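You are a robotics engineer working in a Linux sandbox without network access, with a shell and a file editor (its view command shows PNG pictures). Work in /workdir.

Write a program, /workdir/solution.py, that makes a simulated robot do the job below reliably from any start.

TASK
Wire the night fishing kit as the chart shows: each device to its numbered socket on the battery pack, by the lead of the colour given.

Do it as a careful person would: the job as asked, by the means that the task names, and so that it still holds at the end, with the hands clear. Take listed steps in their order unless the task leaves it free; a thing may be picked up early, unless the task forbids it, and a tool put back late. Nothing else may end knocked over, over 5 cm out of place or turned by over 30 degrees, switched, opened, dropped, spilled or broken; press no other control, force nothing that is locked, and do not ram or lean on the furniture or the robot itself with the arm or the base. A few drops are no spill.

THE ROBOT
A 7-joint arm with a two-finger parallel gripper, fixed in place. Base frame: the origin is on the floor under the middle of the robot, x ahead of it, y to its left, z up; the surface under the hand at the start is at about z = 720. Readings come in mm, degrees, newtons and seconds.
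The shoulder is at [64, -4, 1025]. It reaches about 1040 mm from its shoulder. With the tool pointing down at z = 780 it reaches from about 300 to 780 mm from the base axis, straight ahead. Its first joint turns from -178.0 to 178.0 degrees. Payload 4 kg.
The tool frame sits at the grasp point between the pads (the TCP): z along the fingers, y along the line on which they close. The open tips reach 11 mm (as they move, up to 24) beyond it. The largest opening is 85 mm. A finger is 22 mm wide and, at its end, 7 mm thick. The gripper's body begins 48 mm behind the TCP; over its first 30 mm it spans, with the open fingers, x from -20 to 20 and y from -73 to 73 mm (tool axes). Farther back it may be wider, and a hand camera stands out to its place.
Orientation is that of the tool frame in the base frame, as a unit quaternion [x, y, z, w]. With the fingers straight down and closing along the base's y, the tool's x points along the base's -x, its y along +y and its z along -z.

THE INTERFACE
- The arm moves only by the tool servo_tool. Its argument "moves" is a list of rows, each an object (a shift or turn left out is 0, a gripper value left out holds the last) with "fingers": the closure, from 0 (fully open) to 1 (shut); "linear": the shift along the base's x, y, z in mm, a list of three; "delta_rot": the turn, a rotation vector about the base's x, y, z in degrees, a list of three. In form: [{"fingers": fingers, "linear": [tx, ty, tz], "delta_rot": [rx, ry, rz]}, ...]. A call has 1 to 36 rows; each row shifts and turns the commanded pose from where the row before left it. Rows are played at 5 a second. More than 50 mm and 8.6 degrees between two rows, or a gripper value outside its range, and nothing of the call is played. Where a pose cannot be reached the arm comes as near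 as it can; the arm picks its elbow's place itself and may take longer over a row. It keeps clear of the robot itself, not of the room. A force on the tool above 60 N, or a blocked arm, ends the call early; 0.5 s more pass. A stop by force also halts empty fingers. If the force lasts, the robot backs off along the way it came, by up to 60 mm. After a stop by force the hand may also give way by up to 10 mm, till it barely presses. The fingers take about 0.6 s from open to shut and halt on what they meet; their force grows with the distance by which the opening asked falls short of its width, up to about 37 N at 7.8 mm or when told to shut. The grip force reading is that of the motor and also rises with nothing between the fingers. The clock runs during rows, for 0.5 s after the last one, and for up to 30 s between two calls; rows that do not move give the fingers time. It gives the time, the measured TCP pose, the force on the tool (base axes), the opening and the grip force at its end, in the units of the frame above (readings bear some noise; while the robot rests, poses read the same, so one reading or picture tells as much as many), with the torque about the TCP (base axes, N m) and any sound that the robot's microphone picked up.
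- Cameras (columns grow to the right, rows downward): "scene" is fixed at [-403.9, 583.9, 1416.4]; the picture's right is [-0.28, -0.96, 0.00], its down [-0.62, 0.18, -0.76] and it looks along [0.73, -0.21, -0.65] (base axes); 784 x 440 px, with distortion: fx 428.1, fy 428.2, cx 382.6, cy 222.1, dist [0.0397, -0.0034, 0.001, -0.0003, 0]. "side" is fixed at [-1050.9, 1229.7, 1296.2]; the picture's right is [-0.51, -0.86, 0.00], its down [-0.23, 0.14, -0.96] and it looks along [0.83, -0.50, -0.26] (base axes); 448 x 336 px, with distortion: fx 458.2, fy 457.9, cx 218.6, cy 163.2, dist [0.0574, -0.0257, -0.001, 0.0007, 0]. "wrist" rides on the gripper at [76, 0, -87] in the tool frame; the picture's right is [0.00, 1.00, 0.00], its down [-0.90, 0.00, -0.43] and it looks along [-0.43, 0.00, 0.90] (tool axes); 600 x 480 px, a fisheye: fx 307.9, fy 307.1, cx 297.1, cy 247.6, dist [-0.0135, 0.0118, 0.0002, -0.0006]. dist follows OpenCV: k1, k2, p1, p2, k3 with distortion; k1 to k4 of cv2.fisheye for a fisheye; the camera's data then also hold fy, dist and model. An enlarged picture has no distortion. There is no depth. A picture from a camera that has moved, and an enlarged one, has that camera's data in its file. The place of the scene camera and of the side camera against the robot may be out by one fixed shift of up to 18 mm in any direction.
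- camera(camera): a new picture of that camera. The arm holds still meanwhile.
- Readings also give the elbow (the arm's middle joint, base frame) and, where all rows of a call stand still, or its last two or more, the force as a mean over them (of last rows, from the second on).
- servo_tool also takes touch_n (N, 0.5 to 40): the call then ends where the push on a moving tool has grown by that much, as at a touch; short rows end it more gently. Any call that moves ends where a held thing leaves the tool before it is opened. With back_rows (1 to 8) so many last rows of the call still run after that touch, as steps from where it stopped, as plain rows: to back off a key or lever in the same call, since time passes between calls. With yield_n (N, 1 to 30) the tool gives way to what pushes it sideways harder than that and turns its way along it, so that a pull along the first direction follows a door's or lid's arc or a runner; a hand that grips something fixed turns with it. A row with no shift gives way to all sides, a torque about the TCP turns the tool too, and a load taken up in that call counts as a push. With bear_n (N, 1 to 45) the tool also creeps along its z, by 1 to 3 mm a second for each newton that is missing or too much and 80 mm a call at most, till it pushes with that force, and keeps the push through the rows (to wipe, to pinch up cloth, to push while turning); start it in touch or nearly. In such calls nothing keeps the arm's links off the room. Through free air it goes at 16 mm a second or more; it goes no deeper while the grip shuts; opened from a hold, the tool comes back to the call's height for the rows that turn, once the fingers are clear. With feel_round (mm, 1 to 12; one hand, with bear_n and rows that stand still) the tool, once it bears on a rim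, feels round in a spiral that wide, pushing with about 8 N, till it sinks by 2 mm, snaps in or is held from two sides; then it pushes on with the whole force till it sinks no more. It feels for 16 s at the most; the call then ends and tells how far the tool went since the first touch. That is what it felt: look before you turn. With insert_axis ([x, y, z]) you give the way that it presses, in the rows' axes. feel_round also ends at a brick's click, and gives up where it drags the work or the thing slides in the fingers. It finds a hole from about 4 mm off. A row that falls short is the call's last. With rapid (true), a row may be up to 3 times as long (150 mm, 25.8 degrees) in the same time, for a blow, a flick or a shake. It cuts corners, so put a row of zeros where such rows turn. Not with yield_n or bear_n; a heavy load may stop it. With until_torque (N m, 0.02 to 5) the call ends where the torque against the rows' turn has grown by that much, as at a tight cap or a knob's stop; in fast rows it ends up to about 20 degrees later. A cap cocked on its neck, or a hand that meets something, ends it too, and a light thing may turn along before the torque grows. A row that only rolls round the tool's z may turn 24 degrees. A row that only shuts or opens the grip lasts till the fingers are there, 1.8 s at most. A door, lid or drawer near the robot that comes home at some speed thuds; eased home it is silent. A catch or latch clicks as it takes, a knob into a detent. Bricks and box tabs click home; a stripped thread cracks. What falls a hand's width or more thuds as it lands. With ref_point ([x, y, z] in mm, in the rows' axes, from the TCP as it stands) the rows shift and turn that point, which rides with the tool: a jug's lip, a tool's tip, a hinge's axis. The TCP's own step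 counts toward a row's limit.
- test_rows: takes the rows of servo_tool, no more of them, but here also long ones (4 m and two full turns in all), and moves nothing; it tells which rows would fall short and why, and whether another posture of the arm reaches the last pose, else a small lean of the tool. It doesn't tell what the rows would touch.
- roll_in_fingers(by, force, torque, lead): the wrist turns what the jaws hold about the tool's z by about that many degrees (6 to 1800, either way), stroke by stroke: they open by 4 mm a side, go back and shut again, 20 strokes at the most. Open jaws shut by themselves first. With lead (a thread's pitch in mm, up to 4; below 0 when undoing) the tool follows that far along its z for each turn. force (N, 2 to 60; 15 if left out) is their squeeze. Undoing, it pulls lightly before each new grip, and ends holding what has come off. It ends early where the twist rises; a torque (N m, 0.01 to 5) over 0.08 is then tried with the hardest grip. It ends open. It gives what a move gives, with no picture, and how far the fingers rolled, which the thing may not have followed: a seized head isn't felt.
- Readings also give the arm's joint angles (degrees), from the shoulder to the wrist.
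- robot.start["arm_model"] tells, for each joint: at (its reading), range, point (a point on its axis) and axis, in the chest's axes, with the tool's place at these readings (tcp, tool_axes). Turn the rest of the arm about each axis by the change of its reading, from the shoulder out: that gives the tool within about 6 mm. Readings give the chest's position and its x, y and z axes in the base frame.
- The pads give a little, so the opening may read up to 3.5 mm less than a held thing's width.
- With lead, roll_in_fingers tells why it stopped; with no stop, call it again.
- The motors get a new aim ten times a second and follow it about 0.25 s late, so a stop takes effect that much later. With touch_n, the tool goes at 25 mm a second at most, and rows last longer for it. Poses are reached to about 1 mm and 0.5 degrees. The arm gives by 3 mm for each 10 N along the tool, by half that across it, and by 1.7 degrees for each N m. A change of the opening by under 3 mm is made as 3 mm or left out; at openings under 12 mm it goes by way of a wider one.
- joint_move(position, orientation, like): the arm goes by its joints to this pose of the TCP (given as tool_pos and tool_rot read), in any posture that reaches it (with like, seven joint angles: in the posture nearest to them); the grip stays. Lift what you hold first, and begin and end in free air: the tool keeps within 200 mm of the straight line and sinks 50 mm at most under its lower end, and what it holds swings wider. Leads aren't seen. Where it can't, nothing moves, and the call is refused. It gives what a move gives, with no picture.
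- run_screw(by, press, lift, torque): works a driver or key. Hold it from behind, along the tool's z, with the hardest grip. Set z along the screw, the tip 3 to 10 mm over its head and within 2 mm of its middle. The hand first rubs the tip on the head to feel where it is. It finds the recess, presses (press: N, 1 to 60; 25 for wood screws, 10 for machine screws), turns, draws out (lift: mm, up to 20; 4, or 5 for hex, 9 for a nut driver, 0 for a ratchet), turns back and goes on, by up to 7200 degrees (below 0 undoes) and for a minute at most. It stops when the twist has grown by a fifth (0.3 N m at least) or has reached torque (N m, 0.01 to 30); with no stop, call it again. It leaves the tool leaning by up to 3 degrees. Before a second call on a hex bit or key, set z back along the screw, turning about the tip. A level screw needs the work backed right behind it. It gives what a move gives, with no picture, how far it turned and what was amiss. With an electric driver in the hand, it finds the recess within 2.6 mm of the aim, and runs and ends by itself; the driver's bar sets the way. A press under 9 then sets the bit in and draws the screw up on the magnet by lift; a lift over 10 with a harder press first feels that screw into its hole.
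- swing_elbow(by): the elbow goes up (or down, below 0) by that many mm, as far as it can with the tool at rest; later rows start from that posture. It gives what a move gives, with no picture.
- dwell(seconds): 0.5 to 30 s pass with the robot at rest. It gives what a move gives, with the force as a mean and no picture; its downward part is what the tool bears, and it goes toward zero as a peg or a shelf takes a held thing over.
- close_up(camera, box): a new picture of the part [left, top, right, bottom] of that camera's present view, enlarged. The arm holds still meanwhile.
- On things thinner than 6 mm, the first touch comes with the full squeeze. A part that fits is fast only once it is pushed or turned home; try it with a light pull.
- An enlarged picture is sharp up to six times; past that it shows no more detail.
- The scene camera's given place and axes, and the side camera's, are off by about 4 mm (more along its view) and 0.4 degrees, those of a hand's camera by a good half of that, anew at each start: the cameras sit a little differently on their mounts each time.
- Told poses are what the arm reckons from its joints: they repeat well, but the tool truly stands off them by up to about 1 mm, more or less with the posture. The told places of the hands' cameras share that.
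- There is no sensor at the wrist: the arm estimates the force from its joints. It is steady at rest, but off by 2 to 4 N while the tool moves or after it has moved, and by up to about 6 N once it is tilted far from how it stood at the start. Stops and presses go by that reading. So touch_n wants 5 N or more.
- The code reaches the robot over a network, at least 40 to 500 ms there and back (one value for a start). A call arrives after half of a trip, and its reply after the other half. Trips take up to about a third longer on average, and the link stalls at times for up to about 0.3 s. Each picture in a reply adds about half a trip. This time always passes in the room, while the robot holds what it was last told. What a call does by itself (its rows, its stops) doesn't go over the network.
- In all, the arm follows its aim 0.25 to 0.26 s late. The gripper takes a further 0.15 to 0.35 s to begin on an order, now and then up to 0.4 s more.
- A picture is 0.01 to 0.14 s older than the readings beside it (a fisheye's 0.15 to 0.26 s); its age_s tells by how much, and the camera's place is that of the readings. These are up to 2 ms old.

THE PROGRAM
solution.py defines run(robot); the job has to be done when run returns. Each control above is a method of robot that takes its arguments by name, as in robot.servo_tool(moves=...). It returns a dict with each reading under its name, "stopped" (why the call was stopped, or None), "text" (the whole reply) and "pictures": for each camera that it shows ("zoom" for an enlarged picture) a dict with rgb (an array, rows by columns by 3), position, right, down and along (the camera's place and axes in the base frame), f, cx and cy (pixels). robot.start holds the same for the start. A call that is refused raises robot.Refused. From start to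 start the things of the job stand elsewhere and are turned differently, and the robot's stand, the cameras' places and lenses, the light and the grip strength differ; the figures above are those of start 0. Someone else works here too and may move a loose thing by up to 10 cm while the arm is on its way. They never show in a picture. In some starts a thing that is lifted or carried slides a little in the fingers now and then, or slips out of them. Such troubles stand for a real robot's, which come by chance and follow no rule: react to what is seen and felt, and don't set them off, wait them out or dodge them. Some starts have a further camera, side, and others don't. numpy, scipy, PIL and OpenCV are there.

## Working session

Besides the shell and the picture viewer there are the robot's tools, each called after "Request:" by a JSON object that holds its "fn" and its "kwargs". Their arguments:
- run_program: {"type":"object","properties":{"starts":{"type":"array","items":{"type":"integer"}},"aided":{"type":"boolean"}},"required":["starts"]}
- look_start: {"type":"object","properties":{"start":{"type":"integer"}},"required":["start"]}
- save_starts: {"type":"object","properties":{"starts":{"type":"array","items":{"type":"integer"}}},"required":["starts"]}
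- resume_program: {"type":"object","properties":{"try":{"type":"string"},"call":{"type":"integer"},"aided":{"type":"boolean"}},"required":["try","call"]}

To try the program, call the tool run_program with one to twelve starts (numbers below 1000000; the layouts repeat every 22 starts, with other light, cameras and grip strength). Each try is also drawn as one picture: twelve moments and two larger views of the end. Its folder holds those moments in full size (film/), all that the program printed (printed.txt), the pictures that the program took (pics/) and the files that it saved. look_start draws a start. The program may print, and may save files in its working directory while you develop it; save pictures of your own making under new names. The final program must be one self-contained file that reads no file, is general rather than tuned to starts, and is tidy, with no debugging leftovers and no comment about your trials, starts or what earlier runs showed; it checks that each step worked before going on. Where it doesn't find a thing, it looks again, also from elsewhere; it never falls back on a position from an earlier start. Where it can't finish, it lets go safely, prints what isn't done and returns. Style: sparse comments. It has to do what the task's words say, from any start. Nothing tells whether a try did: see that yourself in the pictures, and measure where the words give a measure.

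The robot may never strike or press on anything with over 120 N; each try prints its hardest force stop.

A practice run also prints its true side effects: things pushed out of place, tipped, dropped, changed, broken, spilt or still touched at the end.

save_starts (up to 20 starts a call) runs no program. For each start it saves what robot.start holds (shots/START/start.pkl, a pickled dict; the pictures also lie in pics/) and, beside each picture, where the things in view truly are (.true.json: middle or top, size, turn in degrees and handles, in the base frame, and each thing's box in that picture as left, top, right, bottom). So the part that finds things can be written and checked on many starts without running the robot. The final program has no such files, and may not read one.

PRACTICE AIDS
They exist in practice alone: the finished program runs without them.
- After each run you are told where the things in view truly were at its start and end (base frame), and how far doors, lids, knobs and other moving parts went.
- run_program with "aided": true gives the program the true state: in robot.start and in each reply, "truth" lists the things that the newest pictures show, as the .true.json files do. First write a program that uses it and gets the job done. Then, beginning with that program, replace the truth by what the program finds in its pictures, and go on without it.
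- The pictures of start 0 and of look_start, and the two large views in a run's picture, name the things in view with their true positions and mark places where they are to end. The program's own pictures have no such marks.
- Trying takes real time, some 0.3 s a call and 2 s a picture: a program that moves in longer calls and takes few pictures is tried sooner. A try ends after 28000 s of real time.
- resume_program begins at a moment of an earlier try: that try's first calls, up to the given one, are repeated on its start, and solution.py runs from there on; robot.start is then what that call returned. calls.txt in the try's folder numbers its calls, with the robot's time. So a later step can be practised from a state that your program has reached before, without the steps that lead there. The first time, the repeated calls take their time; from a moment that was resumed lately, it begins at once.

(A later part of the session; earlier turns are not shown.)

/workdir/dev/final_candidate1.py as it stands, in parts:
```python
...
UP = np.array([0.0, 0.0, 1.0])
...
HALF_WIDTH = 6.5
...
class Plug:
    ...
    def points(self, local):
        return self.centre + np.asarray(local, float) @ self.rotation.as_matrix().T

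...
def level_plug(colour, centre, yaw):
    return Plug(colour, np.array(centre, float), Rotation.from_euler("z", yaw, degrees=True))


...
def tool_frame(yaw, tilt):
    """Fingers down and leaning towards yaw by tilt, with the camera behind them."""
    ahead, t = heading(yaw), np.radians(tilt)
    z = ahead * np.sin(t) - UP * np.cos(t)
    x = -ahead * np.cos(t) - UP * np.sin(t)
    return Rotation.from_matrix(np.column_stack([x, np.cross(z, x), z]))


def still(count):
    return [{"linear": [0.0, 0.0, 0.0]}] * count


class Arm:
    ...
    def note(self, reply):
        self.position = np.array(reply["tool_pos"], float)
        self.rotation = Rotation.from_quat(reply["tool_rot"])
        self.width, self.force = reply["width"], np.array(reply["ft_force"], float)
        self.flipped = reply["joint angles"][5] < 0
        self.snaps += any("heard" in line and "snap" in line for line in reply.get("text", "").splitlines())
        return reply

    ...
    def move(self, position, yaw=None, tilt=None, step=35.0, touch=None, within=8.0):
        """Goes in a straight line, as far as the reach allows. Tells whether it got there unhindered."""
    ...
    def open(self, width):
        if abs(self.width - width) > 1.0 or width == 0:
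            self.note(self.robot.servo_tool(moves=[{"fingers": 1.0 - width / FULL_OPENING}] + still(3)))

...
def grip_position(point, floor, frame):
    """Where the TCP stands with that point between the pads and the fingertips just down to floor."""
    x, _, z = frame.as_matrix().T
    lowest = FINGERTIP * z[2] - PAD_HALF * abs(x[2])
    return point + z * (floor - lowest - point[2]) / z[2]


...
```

View /workdir/runs/027_start4409/film.png

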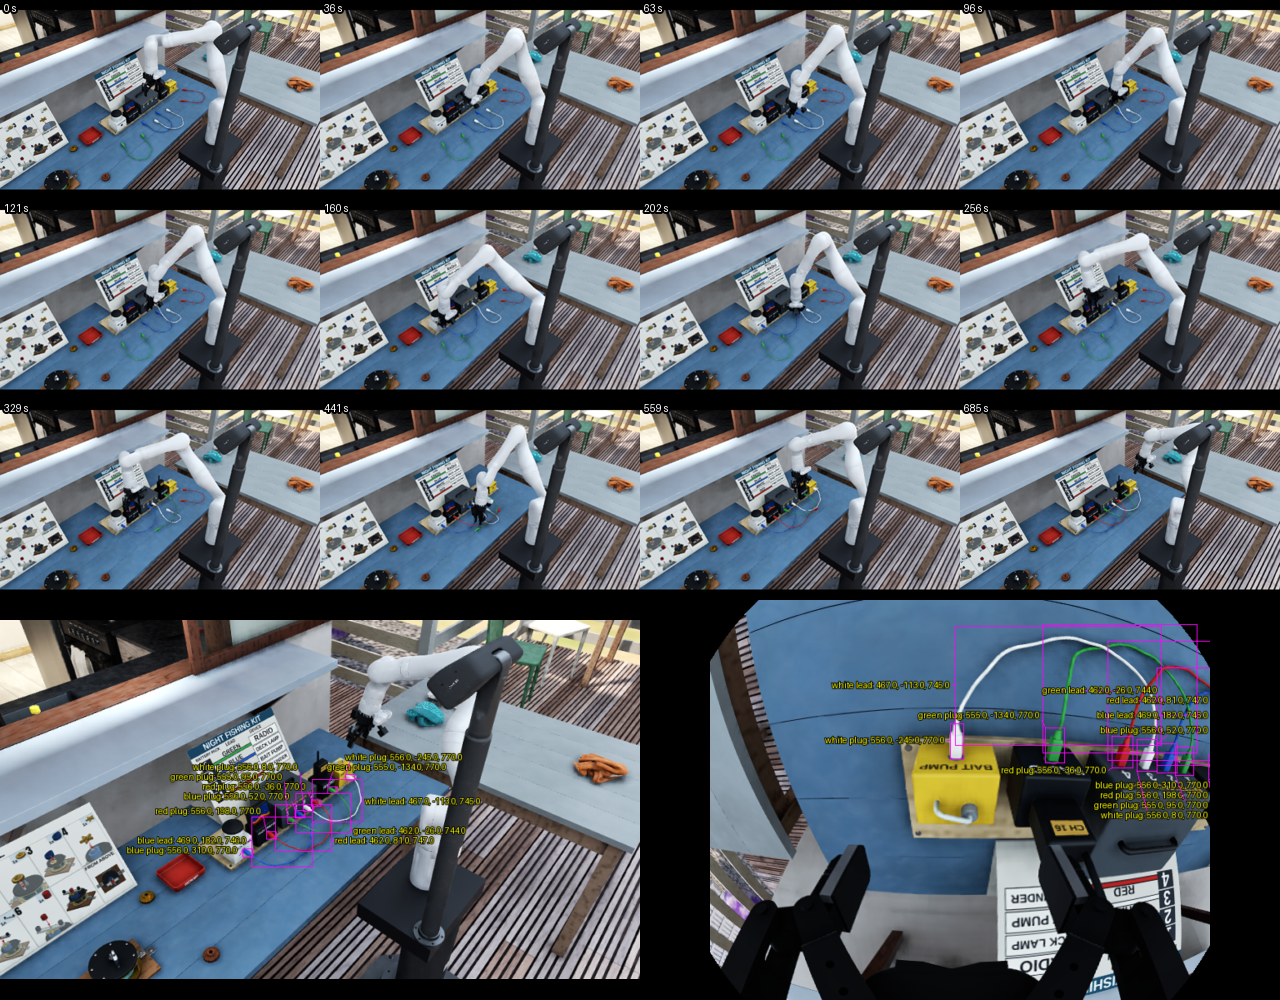

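View /workdir/runs/027_start4415/film.png

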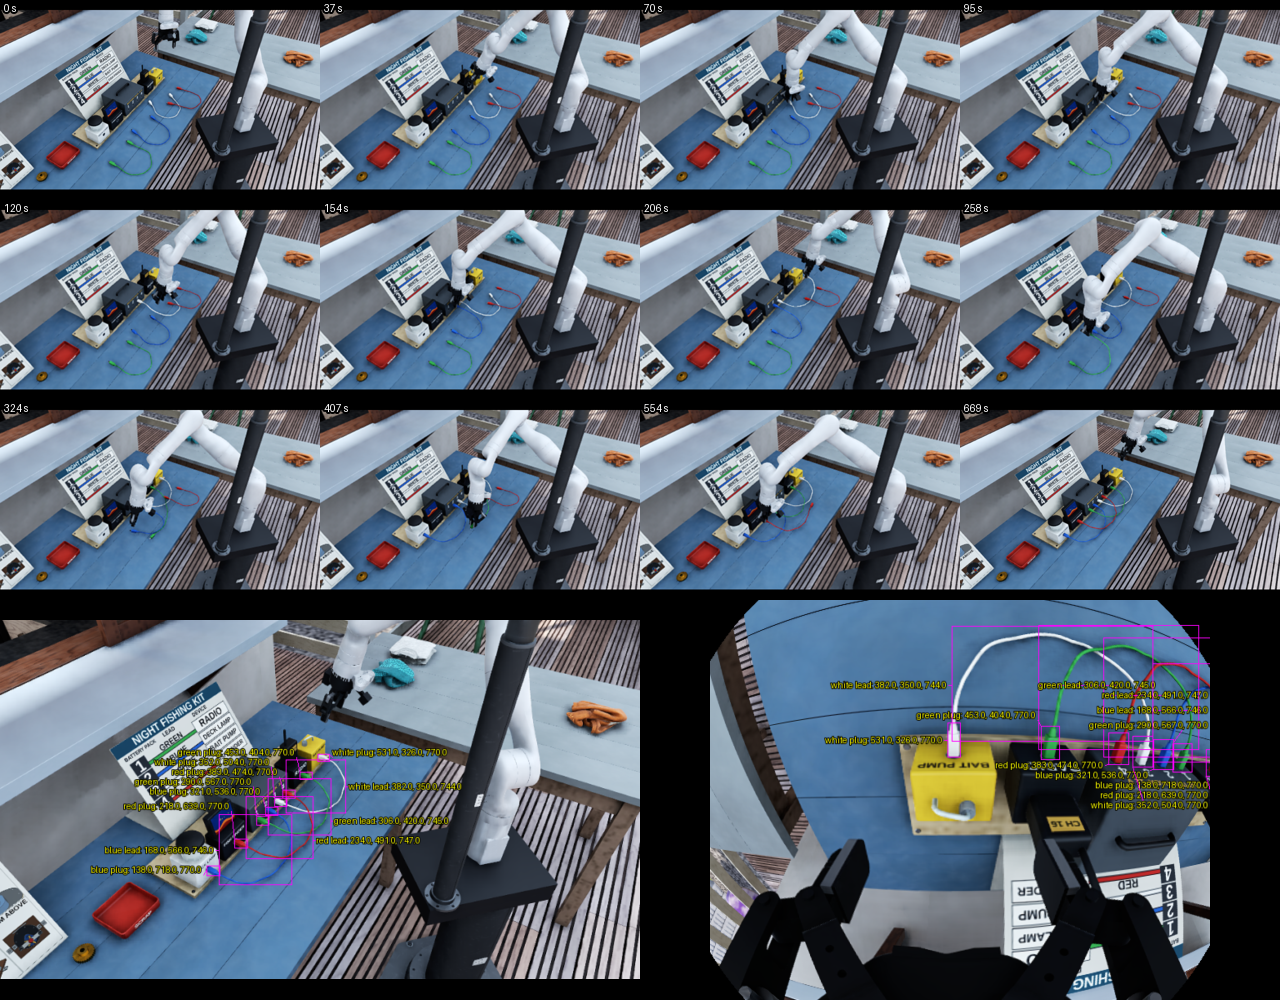

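```bash
cd /workdir; ls runs/027_start4409 runs/027_start4409/film; ls runs/027_start4409/pics | tail -20; tail -5 runs/027_start4409/calls.txt | cut -c1-300; cat runs/027_start4409/printed.txt; for d in runs/027_*; do echo $d $(grep -c -i "snap" $d/calls.txt) $(grep -c -i "thud" $d/calls.txt) $(grep -c -i "feel_round" $d/calls.txt); done
```

```text
runs/027_start4409:
calls.txt
film
film.png
pics
printed.txt
solution.py

runs/027_start4409/film:
00_0s.png
01_36s.png
02_63s.png
03_96s.png
04_121s.png
05_160s.png
06_202s.png
07_256s.png
08_329s.png
09_441s.png
10_559s.png
11_685s.png
374_wrist.json
374_wrist.png
376_wrist.json
376_wrist.png
378_zoom.json
378_zoom.png
380_zoom.json
380_zoom.png
382_zoom.json
382_zoom.png
384_zoom.json
384_zoom.png
386_zoom.json
386_zoom.png
388_zoom.json
388_zoom.png
390_zoom.json
390_zoom.png
392_zoom.json
392_zoom.png
344 680.7 s servo_tool
345 680.9 s close_up
346 682.9 s servo_tool
347 683.0 s close_up
348 684.7 s servo_tool
All four leads are plugged in as the chart shows.
runs/027_start4402 0 0 0
runs/027_start4407 0 0 0
runs/027_start4408 0 0 0
runs/027_start4409 0 0 0
runs/027_start4410 0 0 0
runs/027_start4412 0 0 0
runs/027_start4414 0 0 0
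runs/027_start4415 0 0 0
runs/027_start4416 0 0 0
runs/027_start4417 0 0 0
runs/027_start4419 0 0 0
runs/027_start4420 0 0 0
```

```bash
cd /workdir && ls dev; grep -n "DEV" dev/p3_arm.py dev/p4_job.py | head -50; cat dev/build.py
```

```text
build.py
ed.py
final_candidate1.py
geo.py
mont.py
off.py
p1_vision.py
p2_plugs.py
p3_arm.py
p4_job.py
pics.py
show.sh
t1.py
t10.py
t11.py
t12.py
t13.py
t14.py
t15.py
t16.py
t17.py
t18.py
t19.py
t2.py
t20.py
t21.py
t22.py
t23.py
t3.py
t4.py
t5.py
t6.py
t7.py
t8.py
t9.py
x1.py
x2.py
x3.py
x4.py
dev/p3_arm.py:37:        self.reply = reply  # DEV
dev/p3_arm.py:38:        print(reply["t"], self.position.round(), round(self.yaw), round(self.tilt), reply["joint angles"], reply["elbow"], reply["ft_force"], file=open("joints.txt", "a"))  # DEV
dev/p3_arm.py:93:                    log("  STOPPED", reply["stopped"], "short by", position - self.position, "force", reply["ft_force"])  # DEV
dev/p3_arm.py:99:        log("  FELL SHORT", position - self.position, turned, reply["joint angles"], [l for l in reply["text"].split("\n") if "short" in l])  # DEV
dev/p4_job.py:72:            log("jump", tilt, self.arm.reply["joint angles"])  # DEV
dev/p4_job.py:75:            log("jump refused", tilt)  # DEV
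dev/p4_job.py:97:            log("shift", shift, quality)  # DEV
dev/p4_job.py:134:                log("sockets", board.local(sockets).T.round(1).tolist() if sockets else None)  # DEV
dev/p4_job.py:141:                log("board", board.origin, board.yaw, {c: [round(board.local(s)[0]) for s in v] for c, v in self.sockets.items()})  # DEV
dev/p4_job.py:144:                log("READ", repr(trouble))  # DEV
dev/p4_job.py:158:                log("  CLOSE LOOK", colour, seated)  # DEV
dev/p4_job.py:162:        log("SURVEY t", self.arm.reply["t"], {c[0]: "".join("X" if s else "-" for s in v) for c, v in self.seated.items()}, [f"{p.colour[0]}({self.board.local(p.centre)[0]:.0f},{self.board.local(p.centre)[1]:.0f},{wrap(p.yaw - self.board.yaw):.0f},q{p.quality:.2f})" for p in self.loose])  # DEV
dev/p4_job.py:179:        if view.dist is None: log("  seated", home.local(plug.centre), "q", plug.quality); dev_hold(self, view, home, plug)  # DEV
dev/p4_job.py:349:        log("  seen", board.local(plug.centre), "yaw", wrap(plug.yaw - board.yaw), "pitch", plug.pitch, "q", plug.quality)  # DEV
dev/p4_job.py:350:        dev_hold(self, pair[1], plug, plug)  # DEV
dev/p4_job.py:357:        log("  grip", plug.local(final.position), "tilt", final.tilt, "w", final.width, "cost", final.cost, final.direct)  # DEV
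dev/p4_job.py:365:        log("  down", arm.position - grip.position, arm.reply["ft_force"])  # DEV
dev/p4_job.py:373:        log("  shut", arm.width, arm.reply["gripper_force"], arm.reply["ft_force"])  # DEV
dev/p4_job.py:397:        log("  hold", expected.local(plug.centre), "pitch", plug.pitch - expected.pitch, "q", plug.quality)  # DEV
dev/p4_job.py:398:        dev_hold(self, view, expected, plug)  # DEV
dev/p4_job.py:401:        if caught > 0.01: log("  CAUGHT", caught)  # DEV
dev/p4_job.py:436:            dev_fault(self, "carry", 0.1)  # DEV
dev/p4_job.py:444:            log("  PUSH", list(how), seat("", socket, self.board).local(self.in_hand().centre), "tilt", self.arm.tilt, self.arm.reply["ft_force"], [l[:50] for l in arm.reply["text"].split("\n") if "went" in l or "heard" in l or "stopped" in l or l.startswith("t:")])  # DEV
dev/p4_job.py:454:            log("  LEVEL", seat("", socket, self.board).local(self.in_hand().centre), self.arm.tilt, self.arm.force)  # DEV
dev/p4_job.py:473:            dev_fault(self, "socket", 0.22)  # DEV
dev/p4_job.py:478:            log("  MISSED")  # DEV
dev/p4_job.py:527:        log("MOVE", plug.colour, self.board.local(plug.centre), "->", self.board.local(socket))  # DEV
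dev/p4_job.py:531:            log("  BACK OUT")  # DEV
dev/p4_job.py:571:        log("  lined up", offsets[score.argmax()], score.max())  # DEV
dev/p4_job.py:612:        if FAULTS == 2 and self.anchors(colour) and not hasattr(self, "towed"): self.towed = 1; return self.tow_clear(colour)  # DEV
dev/p4_job.py:619:        log("UNTANGLE", colour, plug and self.board.local(plug.centre), "grip", self.board.local(grip.position), wrap(grip.yaw - self.board.yaw), "w", grip.width, "->", self.board.local(end), lift)  # DEV
dev/p4_job.py:625:        log("  shut", arm.width)  # DEV
dev/p4_job.py:639:        log("TOW", colour, u, way)  # DEV
dev/p4_job.py:656:                log("LOOSE", colour, gap)  # DEV
dev/p4_job.py:697:                log("TROUBLE", __import__("traceback").format_exc().splitlines()[-1], [f.name for f in __import__("traceback").extract_tb(__import__("sys").exc_info()[2])][2:])  # DEV
dev/p4_job.py:699:                if sum(self.setbacks.values()) > 20: raise  # DEV
dev/p4_job.py:719:FAULTS = 0  # DEV
dev/p4_job.py:720:def dev_fault(job, where, chance, state=[]):  # DEV
dev/p4_job.py:721:    if not state: state += [np.random.default_rng(int(abs(job.robot.start["tool_pos"][0]) * 10 + job.robot.start["pictures"]["wrist"]["rgb"].sum() % 1000)), 0]  # DEV
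dev/p4_job.py:722:    rng = state[0]  # DEV
dev/p4_job.py:723:    if FAULTS != 1 or rng.random() > chance or state[1] >= 5: return  # DEV
dev/p4_job.py:724:    state[1] += 1  # DEV
dev/p4_job.py:725:    if rng.random() < 0.7:  # DEV
dev/p4_job.py:726:        log("FAULT drop", where); job.arm.open(30); job.arm.shut()  # DEV
dev/p4_job.py:727:    else:  # DEV
dev/p4_job.py:728:        step = rng.normal(size=6) * [3, 0, 2.5, 0, 7, 0]; log("FAULT slide", where, step); job.held = job.held.nudged(step)  # DEV
dev/p4_job.py:729:def dev_hold(job, view, expected, plug, count=[0]):  # DEV
dev/p4_job.py:730:    import pickle; count[0] += 1  # DEV
dev/p4_job.py:731:    im = view.rgb.astype(np.uint8)[:, :, ::-1].copy()  # DEV
dev/p4_job.py:732:    for p, col in ((expected, (255, 0, 255)), (plug, (0, 255, 255))):  # DEV
import sys,re
final='final' in sys.argv
last=[a for a in sys.argv[1:] if a.endswith('.py')] or ['dev/p4_job.py']
text=''
for f in ['dev/p1_vision.py','dev/p2_plugs.py','dev/p3_arm.py']+last:
    s=open(f).read(); s=re.sub(r'^from p\d_\w+ import \*\n','',s)
    text+=s
if final: text=''.join(l for l in text.splitlines(True) if not l.rstrip().endswith('# DEV'))
text=re.sub(r'\n{4,}','\n\n\n',text)
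open('solution.py','w').write(text); compile(text,'solution.py','exec'); print(len(text.splitlines()),'lines')
```

```bash
cd /workdir && cat > dev/x5_tail.py <<'E'


def run(robot):
    arm = Arm.__new__(Arm)
    arm.robot, arm.facing, arm.snaps = robot, 0.0, 0
    arm.note(robot.start)
    arm.in_reach = lambda p, f: p
    def heard(r): return [l for l in r["text"].splitlines() if "heard" in l or "stopped" in l]
    for name, y in (("white straight", -245), ("green askew", -135), ("green askew", 96), ("red straight", 198)):
        plug = level_plug("green", [556, y, 770], 0)
        frame = tool_frame(0, 10)
        at = grip_position(plug.points([-4, 0, 0]), 770 - HALF_WIDTH, frame)
        arm.open(25)
        arm.move(at + 70 * UP, 0, 10)
        arm.move(at + 16 * UP, 0, 10, step=12, within=0.9)
        arm.move(at, 0, 10, step=4, touch=7, within=1.0)
        r = arm.note(robot.servo_tool(moves=[{"fingers": 1.0}] + still(3)))
        x0 = arm.position[0]
        out = []
        for k in range(12):
            r = arm.note(robot.servo_tool(moves=[{"linear": [-0.7, 0, 0]}] + still(3)))
            out.append((round(float(arm.position[0] - x0), 1), round(float(arm.force[0]), 1), *heard(r)))
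        print(name, y, arm.width, out)
        arm.open(25)
        arm.move(arm.position + 70 * UP)
E
cat dev/final_candidate1.py dev/x5_tail.py > solution.py
```

```text
(no output)
```

Request:
{"fn": "resume_program", "kwargs": {"try": "027_start4409", "call": 348}}

```text
start 4409: the program ran to its end; ended at 803 s after 74 calls; force stops 0; side effects: none; picture: runs/028_start4409/film.png
truly, at the start (base frame, mm): blue lead middle [393.0, 98.0, 723.0]; blue plug middle [501.0, 170.0, 726.0], turned -90.0 degrees; blue plug middle [501.0, 26.0, 726.0], turned -90.0 degrees; red lead middle [391.0, -327.0, 723.0]; red plug middle [446.0, -210.0, 726.0], turned -59.0 degrees; red plug middle [520.0, -333.0, 726.0], turned -59.0 degrees; green lead middle [347.0, 360.0, 723.0]; green plug middle [470.0, 398.0, 726.0], turned -107.0 degrees; green plug middle [428.0, 260.0, 726.0], turned -107.0 degrees; white lead middle [350.0, 17.0, 724.0]; white plug middle [452.0, 97.0, 726.0], turned -86.0 degrees; white plug middle [461.0, -47.0, 726.0], turned -86.0 degrees
truly, at the end (base frame, mm): blue lead middle [470.0, 180.0, 743.0]; blue plug middle [556.0, 310.0, 770.0], turned -90.0 degrees; blue plug middle [556.0, 52.0, 770.0], turned -90.0 degrees; red lead middle [455.0, 68.0, 737.0]; red plug middle [548.0, 195.0, 732.0], turned -66.0 degrees; red plug middle [556.0, -36.0, 770.0], turned -90.0 degrees; green lead middle [460.0, -27.0, 744.0]; green plug middle [552.0, 96.0, 770.0], turned -90.0 degrees; green plug middle [552.0, -135.0, 770.0], turned -90.0 degrees; white lead middle [466.0, -113.0, 745.0]; white plug middle [556.0, 8.0, 770.0], turned -90.0 degrees; white plug middle [552.0, -245.0, 770.0], turned -90.0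 degrees; wiring chart middle [852.0, 35.0, 853.0], turned -89.0 degrees; scrap tray middle [680.0, 490.0, 732.0], turned -90.0 degrees
white straight -245 13.3 [(-0.1, 0.1), (-0.1, 0.2), (-0.1, 2.9), (-0.2, 4.1), (-0.2, 5.5), (-0.2, 6.6), (-0.2, 6.7), (-1.6, 7.0), (-1.6, 7.0), (-2.7, 7.4), (-3.6, 7.6), (-3.6, 7.5)]
green askew -135 12.9 [(0.0, 1.4), (0.0, 4.3), (0.0, 4.3), (-0.1, 6.7), (-0.1, 6.7), (-0.1, 8.0), (-0.2, 9.3), (-0.6, 10.0), (-1.3, 9.8), (-1.9, 9.6), (-2.6, 9.5), (-3.5, 9.9)]
green askew 96 13.3 [(0.0, -0.1), (-0.2, 1.4), (-0.3, 2.8), (-0.3, 2.8), (-0.3, 5.0), (-0.3, 5.1), (-0.9, 6.3), (-1.4, 6.5), (-1.9, 6.8), (-2.4, 6.5), (-3.3, 6.7), (-3.8, 6.8)]
red straight 198 12.9 [(0.0, 0.9), (-0.1, 2.4), (-0.1, 2.4), (-0.1, 4.9), (-0.1, 4.9), (-0.3, 7.4), (-0.3, 7.4), (-1.7, 8.1), (-1.9, 8.3), (-2.5, 8.3), (-8.7, -1.7, 'heard: pop'), (-8.7, -1.1)]
```

```bash
cd /workdir && cp dev/final_candidate1.py solution.py && md5sum solution.py
```

```text
4b33ab5f7ab1a936e09607fbb5fac52f  solution.py
```

Request:
{"fn": "run_program", "kwargs": {"starts": [5500,5501,5503,5504,5505,5506,5511,5513,5516,5518,5519,5521]}}

```text
start 5500: the program ran to its end; ended at 711 s after 337 calls; force stops 0; side effects: none; picture: runs/029_start5500/film.png
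truly, at the start (base frame, mm): blue lead middle [246.0, 354.0, 723.0]; blue plug middle [306.0, 468.0, 726.0], turned -61.0 degrees; blue plug middle [375.0, 339.0, 726.0], turned -60.0 degrees; red lead middle [456.0, 95.0, 723.0]; red plug middle [436.0, 222.0, 726.0], turned -25.0 degrees; red plug middle [567.0, 162.0, 726.0], turned -25.0 degrees; green lead middle [14.0, 506.0, 723.0]; green plug middle [-1.0, 634.0, 726.0], turned -28.0 degrees; green plug middle [127.0, 568.0, 726.0], turned -27.0 degrees; white lead middle [342.0, 254.0, 724.0]; white plug middle [358.0, 382.0, 726.0], turned -42.0 degrees; white plug middle [467.0, 286.0, 726.0], turned -42.0 degrees
truly, at the end (base frame, mm): blue lead middle [202.0, 530.0, 750.0]; blue plug middle [174.0, 683.0, 770.0], turned -45.0 degrees; blue plug middle [356.0, 500.0, 770.0], turned -45.0 degrees; red lead middle [270.0, 457.0, 743.0]; red plug middle [253.0, 604.0, 770.0], turned -45.0 degrees; red plug middle [418.0, 438.0, 770.0], turned -45.0 degrees; green lead middle [346.0, 383.0, 743.0]; green plug middle [325.0, 531.0, 770.0], turned -45.0 degrees; green plug middle [488.0, 368.0, 770.0], turned -45.0 degrees; white lead middle [415.0, 319.0, 743.0]; white plug middle [387.0, 469.0, 770.0], turned -45.0 degrees; white plug middle [566.0, 290.0, 770.0], turned -45.0 degrees; scrap tray middle [134.0, 898.0, 732.0], turned -45.0 degrees; rusty gear middle [-177.0, 771.0, 729.0], turned -45.0 degrees; brass gear middle [42.0, 990.0, 729.0], turned -45.0 degrees
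All four leads are plugged in as the chart shows.

start 5501: the program ran to its end; ended at 662 s after 335 calls; force stops 0; side effects: none; picture: runs/029_start5501/film.png
truly, at the start (base frame, mm): blue lead middle [427.0, 299.0, 723.0]; blue plug middle [522.0, 387.0, 726.0], turned -81.0 degrees; blue plug middle [544.0, 245.0, 726.0], turned -81.0 degrees; red lead middle [340.0, -94.0, 723.0]; red plug middle [452.0, -29.0, 726.0], turned -94.0 degrees; red plug middle [442.0, -173.0, 726.0], turned -94.0 degrees; green lead middle [371.0, 416.0, 724.0]; green plug middle [496.0, 445.0, 726.0], turned -111.0 degrees; green plug middle [445.0, 310.0, 727.0], turned -112.0 degrees; white lead middle [433.0, 116.0, 723.0]; white plug middle [552.0, 165.0, 726.0], turned -102.0 degrees; white plug middle [523.0, 24.0, 726.0], turned -102.0 degrees
truly, at the end (base frame, mm): blue lead middle [519.0, 335.0, 744.0]; blue plug middle [606.0, 460.0, 770.0], turned -89.0 degrees; blue plug middle [606.0, 203.0, 770.0], turned -93.0 degrees; red lead middle [513.0, 231.0, 746.0]; red plug middle [606.0, 348.0, 770.0], turned -90.0 degrees; red plug middle [606.0, 114.0, 770.0], turned -90.0 degrees; green lead middle [510.0, 138.0, 758.0]; green plug middle [606.0, 15.0, 770.0], turned -90.0 degrees; green plug middle [606.0, 246.0, 770.0], turned 90.0 degrees; white lead middle [518.0, 32.0, 745.0]; white plug middle [606.0, 158.0, 770.0], turned -90.0 degrees; white plug middle [606.0, -95.0, 770.0], turned -90.0 degrees; scrap tray middle [730.0, 640.0, 732.0], turned -90.0 degrees; rusty gear middle [420.0, 770.0, 729.0], turned -90.0 degrees; brass gear middle [730.0, 770.0, 729.0], turned -90.0 degrees; wiring chart middle [899.0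, 196.0, 853.0], turned -92.0 degrees
All four leads are plugged in as the chart shows.

start 5503: the program ran to its end; ended at 680 s after 360 calls; force stops 0; side effects: none; picture: runs/029_start5503/film.png
truly, at the start (base frame, mm): blue lead middle [150.0, 484.0, 724.0]; blue plug middle [188.0, 608.0, 726.0], turned -50.0 degrees; blue plug middle [278.0, 495.0, 727.0], turned -50.0 degrees; red lead middle [417.0, 268.0, 723.0]; red plug middle [378.0, 391.0, 726.0], turned -16.0 degrees; red plug middle [517.0, 350.0, 726.0], turned -16.0 degrees; green lead middle [127.0, 557.0, 724.0]; green plug middle [128.0, 686.0, 726.0], turned -34.0 degrees; green plug middle [247.0, 605.0, 726.0], turned -34.0 degrees; white lead middle [273.0, 451.0, 723.0]; white plug middle [305.0, 576.0, 726.0], turned -48.0 degrees; white plug middle [401.0, 468.0, 726.0], turned -48.0 degrees
truly, at the end (base frame, mm): blue lead middle [203.0, 602.0, 746.0]; blue plug middle [174.0, 754.0, 770.0], turned -45.0 degrees; blue plug middle [356.0, 571.0, 770.0], turned -45.0 degrees; red lead middle [269.0, 527.0, 747.0]; red plug middle [253.0, 674.0, 770.0], turned -45.0 degrees; red plug middle [418.0, 509.0, 770.0], turned -45.0 degrees; green lead middle [341.0, 455.0, 745.0]; green plug middle [325.0, 602.0, 770.0], turned -45.0 degrees; green plug middle [488.0, 439.0, 770.0], turned -45.0 degrees; white lead middle [418.0, 388.0, 742.0]; white plug middle [387.0, 540.0, 770.0], turned -45.0 degrees; white plug middle [566.0, 361.0, 770.0], turned -45.0 degrees; wiring chart middle [582.0, 766.0, 853.0], turned -45.0 degrees
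All four leads are plugged in as the chart shows.

start 5504: the program ran to its end; ended at 651 s after 343 calls; force stops 0; side effects: none; picture: runs/029_start5504/film.png
truly, at the start (base frame, mm): blue lead middle [199.0, 405.0, 723.0]; blue plug middle [240.0, 528.0, 726.0], turned -52.0 degrees; blue plug middle [328.0, 414.0, 726.0], turned -52.0 degrees; red lead middle [355.0, 123.0, 723.0]; red plug middle [403.0, 243.0, 727.0], turned -54.0 degrees; red plug middle [484.0, 124.0, 726.0], turned -56.0 degrees; green lead middle [82.0, 586.0, 723.0]; green plug middle [129.0, 706.0, 726.0], turned -55.0 degrees; green plug middle [211.0, 588.0, 726.0], turned -55.0 degrees; white lead middle [362.0, 268.0, 723.0]; white plug middle [393.0, 393.0, 726.0], turned -48.0 degrees; white plug middle [490.0, 287.0, 726.0], turned -48.0 degrees
truly, at the end (base frame, mm): blue lead middle [239.0, 495.0, 745.0]; blue plug middle [209.0, 647.0, 770.0], turned -43.0 degrees; blue plug middle [391.0, 465.0, 770.0], turned -45.0 degrees; red lead middle [305.0, 422.0, 745.0]; red plug middle [288.0, 568.0, 770.0], turned -45.0 degrees; red plug middle [454.0, 403.0, 769.0], turned -45.0 degrees; green lead middle [377.0, 350.0, 744.0]; green plug middle [360.0, 496.0, 770.0], turned -45.0 degrees; green plug middle [524.0, 333.0, 770.0], turned -45.0 degrees; white lead middle [455.0, 280.0, 743.0]; white plug middle [423.0, 434.0, 770.0], turned -44.0 degrees; white plug middle [602.0, 255.0, 770.0], turned -45.0 degrees; wiring chart middle [613.0, 652.0, 853.0], turned -46.0 degrees
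All four leads are plugged in as the chart shows.

start 5505: the program ran to its end; ended at 629 s after 315 calls; force stops 0; side effects: none; picture: runs/029_start5505/film.png
truly, at the start (base frame, mm): blue lead middle [304.0, 386.0, 724.0]; blue plug middle [313.0, 517.0, 726.0], turned -37.0 degrees; blue plug middle [425.0, 426.0, 726.0], turned -38.0 degrees; red lead middle [439.0, 209.0, 723.0]; red plug middle [536.0, 293.0, 726.0], turned -87.0 degrees; red plug middle [554.0, 148.0, 726.0], turned -83.0 degrees; green lead middle [48.0, 575.0, 723.0]; green plug middle [78.0, 700.0, 726.0], turned -47.0 degrees; green plug middle [176.0, 595.0, 726.0], turned -47.0 degrees; white lead middle [340.0, 318.0, 723.0]; white plug middle [361.0, 443.0, 726.0], turned -39.0 degrees; white plug middle [467.0, 349.0, 726.0], turned -48.0 degrees
truly, at the end (base frame, mm): blue lead middle [239.0, 566.0, 745.0]; blue plug middle [209.0, 718.0, 770.0], turned -45.0 degrees; blue plug middle [391.0, 536.0, 770.0], turned -45.0 degrees; red lead middle [308.0, 502.0, 745.0]; red plug middle [288.0, 639.0, 770.0], turned -45.0 degrees; red plug middle [454.0, 474.0, 770.0], turned -45.0 degrees; green lead middle [377.0, 418.0, 747.0]; green plug middle [360.0, 567.0, 770.0], turned -44.0 degrees; green plug middle [524.0, 404.0, 770.0], turned -45.0 degrees; white lead middle [449.0, 353.0, 748.0]; white plug middle [423.0, 505.0, 770.0], turned -45.0 degrees; white plug middle [601.0, 326.0, 770.0], turned -45.0 degrees
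All four leads are plugged in as the chart shows.

start 5506: the program ran to its end; ended at 726 s after 352 calls; force stops 0; side effects: none; picture: runs/029_start5506/film.png
truly, at the start (base frame, mm): blue lead middle [137.0, 424.0, 723.0]; blue plug middle [154.0, 552.0, 726.0], turned -41.0 degrees; blue plug middle [262.0, 457.0, 726.0], turned -41.0 degrees; red lead middle [315.0, 271.0, 724.0]; red plug middle [375.0, 390.0, 726.0], turned -59.0 degrees; red plug middle [440.0, 261.0, 726.0], turned -58.0 degrees; green lead middle [6.0, 611.0, 723.0]; green plug middle [26.0, 739.0, 726.0], turned -43.0 degrees; green plug middle [132.0, 641.0, 726.0], turned -43.0 degrees; white lead middle [314.0, 269.0, 723.0]; white plug middle [272.0, 386.0, 726.0], turned -20.0 degrees; white plug middle [417.0, 355.0, 726.0], turned -16.0 degrees
truly, at the end (base frame, mm): blue lead middle [168.0, 566.0, 747.0]; blue plug middle [138.0, 718.0, 770.0], turned -45.0 degrees; blue plug middle [321.0, 536.0, 770.0], turned -45.0 degrees; red lead middle [235.0, 491.0, 746.0]; red plug middle [218.0, 639.0, 770.0], turned -44.0 degrees; red plug middle [383.0, 474.0, 770.0], turned -45.0 degrees; green lead middle [305.0, 419.0, 748.0]; green plug middle [290.0, 567.0, 770.0], turned -45.0 degrees; green plug middle [453.0, 404.0, 770.0], turned -45.0 degrees; white lead middle [379.0, 353.0, 746.0]; white plug middle [352.0, 505.0, 770.0], turned -45.0 degrees; white plug middle [531.0, 326.0, 770.0], turned -45.0 degrees; scrap tray middle [99.0, 933.0, 732.0], turned -45.0 degrees; brass gear middle [7.0, 1025.0, 729.0], turned -45.0 degrees; rusty gear middle [-212.0, 806.0, 729.0], turned -45.0 degrees
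All four leads are plugged in as the chart shows.

start 5511: the program ran to its end; ended at 679 s after 345 calls; force stops 0; side effects: none; picture: runs/029_start5511/film.png
truly, at the start (base frame, mm): blue lead middle [290.0, 395.0, 723.0]; blue plug middle [355.0, 507.0, 726.0], turned -64.0 degrees; blue plug middle [417.0, 377.0, 726.0], turned -64.0 degrees; red lead middle [452.0, 243.0, 724.0]; red plug middle [500.0, 364.0, 726.0], turned -54.0 degrees; red plug middle [580.0, 244.0, 726.0], turned -56.0 degrees; green lead middle [151.0, 511.0, 723.0]; green plug middle [104.0, 631.0, 726.0], turned -13.0 degrees; green plug middle [244.0, 600.0, 726.0], turned -13.0 degrees; white lead middle [468.0, 301.0, 723.0]; white plug middle [495.0, 428.0, 726.0], turned -44.0 degrees; white plug middle [595.0, 325.0, 726.0], turned -46.0 degrees
truly, at the end (base frame, mm): blue lead middle [309.0, 570.0, 748.0]; blue plug middle [280.0, 718.0, 770.0], turned -45.0 degrees; blue plug middle [462.0, 536.0, 770.0], turned -45.0 degrees; red lead middle [375.0, 490.0, 749.0]; red plug middle [359.0, 639.0, 770.0], turned -45.0 degrees; red plug middle [524.0, 474.0, 770.0], turned -45.0 degrees; green lead middle [447.0, 420.0, 747.0]; green plug middle [431.0, 567.0, 770.0], turned -45.0 degrees; green plug middle [594.0, 404.0, 770.0], turned -45.0 degrees; white lead middle [520.0, 353.0, 747.0]; white plug middle [493.0, 505.0, 770.0], turned -45.0 degrees; white plug middle [672.0, 326.0, 770.0], turned -45.0 degrees; scrap tray middle [240.0, 933.0, 732.0], turned -45.0 degrees; rusty gear middle [-71.0, 806.0, 729.0], turned -45.0 degrees; brass gear middle [148.0, 1025.0, 729.0], turned -45.0 degrees; wiring chart middle [679.0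, 731.0, 853.0], turned -44.0 degrees
All four leads are plugged in as the chart shows.

start 5513: the program ran to its end; ended at 629 s after 327 calls; force stops 0; side effects: none; picture: runs/029_start5513/film.png
truly, at the start (base frame, mm): blue lead middle [447.0, 337.0, 723.0]; blue plug middle [568.0, 383.0, 726.0], turned -103.0 degrees; blue plug middle [535.0, 243.0, 726.0], turned -103.0 degrees; red lead middle [461.0, 14.0, 724.0]; red plug middle [572.0, 76.0, 726.0], turned -94.0 degrees; red plug middle [564.0, -67.0, 726.0], turned -96.0 degrees; green lead middle [435.0, 508.0, 723.0]; green plug middle [563.0, 517.0, 726.0], turned -120.0 degrees; green plug middle [491.0, 392.0, 726.0], turned -120.0 degrees; white lead middle [458.0, 61.0, 723.0]; white plug middle [569.0, 133.0, 726.0], turned -90.0 degrees; white plug middle [561.0, -11.0, 726.0], turned -91.0 degrees
truly, at the end (base frame, mm): blue lead middle [519.0, 331.0, 748.0]; blue plug middle [606.0, 460.0, 770.0], turned -90.0 degrees; blue plug middle [606.0, 202.0, 770.0], turned -90.0 degrees; red lead middle [513.0, 232.0, 747.0]; red plug middle [606.0, 348.0, 770.0], turned -90.0 degrees; red plug middle [606.0, 114.0, 770.0], turned -90.0 degrees; green lead middle [512.0, 130.0, 750.0]; green plug middle [606.0, 246.0, 770.0], turned -90.0 degrees; green plug middle [606.0, 15.0, 770.0], turned -90.0 degrees; white lead middle [517.0, 31.0, 747.0]; white plug middle [606.0, 158.0, 770.0], turned -90.0 degrees; white plug middle [606.0, -95.0, 770.0], turned -90.0 degrees; scrap tray middle [730.0, 640.0, 732.0], turned -90.0 degrees; rusty gear middle [420.0, 770.0, 729.0], turned -90.0 degrees; brass gear middle [730.0, 770.0, 729.0], turned -90.0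 degrees; wiring chart middle [899.0, 205.0, 853.0], turned -90.0 degrees
All four leads are plugged in as the chart shows.

start 5516: the program ran to its end; ended at 764 s after 398 calls; force stops 0; side effects: none; picture: runs/029_start5516/film.png
truly, at the start (base frame, mm): blue lead middle [373.0, 151.0, 723.0]; blue plug middle [480.0, 222.0, 726.0], turned -90.0 degrees; blue plug middle [480.0, 78.0, 726.0], turned -90.0 degrees; red lead middle [334.0, -87.0, 723.0]; red plug middle [452.0, -34.0, 726.0], turned -100.0 degrees; red plug middle [427.0, -176.0, 726.0], turned -100.0 degrees; green lead middle [320.0, 306.0, 723.0]; green plug middle [443.0, 347.0, 726.0], turned -105.0 degrees; green plug middle [404.0, 208.0, 727.0], turned -106.0 degrees; white lead middle [397.0, 126.0, 724.0]; white plug middle [516.0, 178.0, 726.0], turned -101.0 degrees; white plug middle [490.0, 36.0, 726.0], turned -101.0 degrees
truly, at the end (base frame, mm): blue lead middle [470.0, 233.0, 744.0]; blue plug middle [556.0, 360.0, 770.0], turned -90.0 degrees; blue plug middle [556.0, 102.0, 770.0], turned -90.0 degrees; red lead middle [464.0, 131.0, 744.0]; red plug middle [556.0, 248.0, 770.0], turned -90.0 degrees; red plug middle [556.0, 14.0, 770.0], turned -90.0 degrees; green lead middle [462.0, 30.0, 747.0]; green plug middle [556.0, 146.0, 770.0], turned -90.0 degrees; green plug middle [556.0, -85.0, 770.0], turned -90.0 degrees; white lead middle [467.0, -69.0, 745.0]; white plug middle [556.0, 58.0, 770.0], turned -90.0 degrees; white plug middle [556.0, -195.0, 770.0], turned -90.0 degrees; scrap tray middle [680.0, 540.0, 732.0], turned -90.0 degrees; rusty gear middle [370.0, 670.0, 729.0], turned -90.0 degrees; brass gear middle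 [680.0, 670.0, 729.0], turned -90.0 degrees; wiring chart middle [848.0, 113.0, 853.0], turned -89.0 degrees
All four leads are plugged in as the chart shows.

start 5518: the program ran to its end; ended at 706 s after 345 calls; force stops 0; side effects: none; picture: runs/029_start5518/film.png
truly, at the start (base frame, mm): blue lead middle [127.0, 473.0, 723.0]; blue plug middle [133.0, 602.0, 726.0], turned -36.0 degrees; blue plug middle [249.0, 516.0, 726.0], turned -36.0 degrees; red lead middle [328.0, 192.0, 723.0]; red plug middle [323.0, 321.0, 727.0], turned -31.0 degrees; red plug middle [445.0, 246.0, 726.0], turned -32.0 degrees; green lead middle [-57.0, 665.0, 723.0]; green plug middle [18.0, 770.0, 726.0], turned -70.0 degrees; green plug middle [69.0, 635.0, 726.0], turned -70.0 degrees; white lead middle [261.0, 341.0, 723.0]; white plug middle [330.0, 450.0, 726.0], turned -66.0 degrees; white plug middle [388.0, 319.0, 726.0], turned -66.0 degrees
truly, at the end (base frame, mm): blue lead middle [168.0, 566.0, 746.0]; blue plug middle [138.0, 718.0, 770.0], turned -45.0 degrees; blue plug middle [321.0, 536.0, 770.0], turned -45.0 degrees; red lead middle [238.0, 484.0, 758.0]; red plug middle [383.0, 474.0, 770.0], turned 135.0 degrees; red plug middle [217.0, 639.0, 770.0], turned -45.0 degrees; green lead middle [306.0, 420.0, 744.0]; green plug middle [290.0, 567.0, 770.0], turned -45.0 degrees; green plug middle [453.0, 403.0, 769.0], turned -45.0 degrees; white lead middle [382.0, 350.0, 744.0]; white plug middle [352.0, 504.0, 770.0], turned -42.0 degrees; white plug middle [531.0, 326.0, 770.0], turned -45.0 degrees; wiring chart middle [571.0, 704.0, 853.0], turned -45.0 degrees
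All four leads are plugged in as the chart shows.

start 5519: the program ran to its end; ended at 812 s after 362 calls; force stops 0; side effects: none; picture: runs/029_start5519/film.png
truly, at the start (base frame, mm): blue lead middle [371.0, 148.0, 724.0]; blue plug middle [427.0, 263.0, 727.0], turned -63.0 degrees; blue plug middle [503.0, 137.0, 726.0], turned -63.0 degrees; red lead middle [405.0, -265.0, 723.0]; red plug middle [518.0, -204.0, 726.0], turned -96.0 degrees; red plug middle [504.0, -347.0, 726.0], turned -96.0 degrees; green lead middle [398.0, 276.0, 723.0]; green plug middle [512.0, 336.0, 726.0], turned -96.0 degrees; green plug middle [497.0, 193.0, 726.0], turned -96.0 degrees; white lead middle [338.0, -15.0, 723.0]; white plug middle [438.0, 60.0, 726.0], turned -86.0 degrees; white plug middle [451.0, -65.0, 726.0], turned -83.0 degrees
truly, at the end (base frame, mm): blue lead middle [469.0, 231.0, 747.0]; blue plug middle [556.0, 360.0, 770.0], turned -90.0 degrees; blue plug middle [556.0, 102.0, 770.0], turned -90.0 degrees; red lead middle [463.0, 131.0, 746.0]; red plug middle [556.0, 248.0, 770.0], turned -90.0 degrees; red plug middle [556.0, 14.0, 770.0], turned -90.0 degrees; green lead middle [462.0, 31.0, 747.0]; green plug middle [556.0, 146.0, 770.0], turned -90.0 degrees; green plug middle [556.0, -85.0, 770.0], turned -90.0 degrees; white lead middle [468.0, -68.0, 746.0]; white plug middle [556.0, 58.0, 770.0], turned -90.0 degrees; white plug middle [556.0, -195.0, 770.0], turned -90.0 degrees; scrap tray middle [680.0, 540.0, 732.0], turned -90.0 degrees; brass gear middle [680.0, 670.0, 729.0], turned -90.0 degrees; rusty gear middle [370.0, 670.0, 729.0], turned -90.0 degrees; wiring chart middle [854.0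, 114.0, 853.0], turned -90.0 degrees
All four leads are plugged in as the chart shows.

start 5521: the program ran to its end; ended at 654 s after 341 calls; force stops 0; side effects: none; picture: runs/029_start5521/film.png
truly, at the start (base frame, mm): blue lead middle [186.0, 462.0, 723.0]; blue plug middle [236.0, 581.0, 726.0], turned -57.0 degrees; blue plug middle [315.0, 461.0, 726.0], turned -57.0 degrees; red lead middle [508.0, 141.0, 723.0]; red plug middle [476.0, 266.0, 726.0], turned -20.0 degrees; red plug middle [612.0, 218.0, 726.0], turned -20.0 degrees; green lead middle [51.0, 641.0, 723.0]; green plug middle [91.0, 763.0, 726.0], turned -52.0 degrees; green plug middle [179.0, 649.0, 726.0], turned -52.0 degrees; white lead middle [372.0, 334.0, 723.0]; white plug middle [406.0, 458.0, 726.0], turned -49.0 degrees; white plug middle [500.0, 349.0, 726.0], turned -49.0 degrees
truly, at the end (base frame, mm): blue lead middle [240.0, 566.0, 745.0]; blue plug middle [209.0, 718.0, 770.0], turned -45.0 degrees; blue plug middle [391.0, 536.0, 770.0], turned -45.0 degrees; red lead middle [305.0, 491.0, 747.0]; red plug middle [288.0, 639.0, 770.0], turned -45.0 degrees; red plug middle [454.0, 474.0, 770.0], turned -45.0 degrees; green lead middle [376.0, 420.0, 745.0]; green plug middle [360.0, 567.0, 770.0], turned -45.0 degrees; green plug middle [524.0, 404.0, 770.0], turned -45.0 degrees; white lead middle [450.0, 353.0, 745.0]; white plug middle [423.0, 505.0, 770.0], turned -45.0 degrees; white plug middle [601.0, 326.0, 770.0], turned -45.0 degrees; scrap tray middle [170.0, 933.0, 732.0], turned -45.0 degrees; rusty gear middle [-142.0, 806.0, 729.0], turned -45.0 degrees; brass gear middle [78.0, 1025.0, 729.0], turned -45.0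 degrees
All four leads are plugged in as the chart shows.
```

```bash
cd /workdir && python3 - <<'E'
import glob,cv2,numpy as np
rows=[]
for s in (5501,5518):
    fs=sorted(glob.glob(f'runs/029_start{s}/pics/*_zoom.png'))[-8:]
    ims=[cv2.resize(cv2.imread(f),(320,320),interpolation=cv2.INTER_AREA) for f in fs]
    for im,f in zip(ims,fs): cv2.putText(im,f"{s} {f.split('/')[-1][:3]}",(4,16),0,0.55,(0,255,255),2)
    rows+= [np.hstack(ims[:4]),np.hstack(ims[4:])]
cv2.imwrite('v/end_closeups.png',np.vstack(rows))
E
for d in runs/027_* runs/029_*; do echo "$d $(cat $d/printed.txt | tr '\n' ' ') $(md5sum < $d/solution.py | cut -c1-8)"; done; md5sum solution.py
```

```text
runs/027_start4402 All four leads are plugged in as the chart shows.  4b33ab5f
runs/027_start4407 All four leads are plugged in as the chart shows.  4b33ab5f
runs/027_start4408 All four leads are plugged in as the chart shows.  4b33ab5f
runs/027_start4409 All four leads are plugged in as the chart shows.  4b33ab5f
runs/027_start4410 All four leads are plugged in as the chart shows.  4b33ab5f
runs/027_start4412 All four leads are plugged in as the chart shows.  4b33ab5f
runs/027_start4414 All four leads are plugged in as the chart shows.  4b33ab5f
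runs/027_start4415 All four leads are plugged in as the chart shows.  4b33ab5f
runs/027_start4416 All four leads are plugged in as the chart shows.  4b33ab5f
runs/027_start4417 All four leads are plugged in as the chart shows.  4b33ab5f
runs/027_start4419 All four leads are plugged in as the chart shows.  4b33ab5f
runs/027_start4420 All four leads are plugged in as the chart shows.  4b33ab5f
runs/029_start5500 All four leads are plugged in as the chart shows.  4b33ab5f
runs/029_start5501 All four leads are plugged in as the chart shows.  4b33ab5f
runs/029_start5503 All four leads are plugged in as the chart shows.  4b33ab5f
runs/029_start5504 All four leads are plugged in as the chart shows.  4b33ab5f
runs/029_start5505 All four leads are plugged in as the chart shows.  4b33ab5f
runs/029_start5506 All four leads are plugged in as the chart shows.  4b33ab5f
runs/029_start5511 All four leads are plugged in as the chart shows.  4b33ab5f
runs/029_start5513 All four leads are plugged in as the chart shows.  4b33ab5f
runs/029_start5516 All four leads are plugged in as the chart shows.  4b33ab5f
runs/029_start5518 All four leads are plugged in as the chart shows.  4b33ab5f
runs/029_start5519 All four leads are plugged in as the chart shows.  4b33ab5f
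runs/029_start5521 All four leads are plugged in as the chart shows.  4b33ab5f
4b33ab5f7ab1a936e09607fbb5fac52f  solution.py
```

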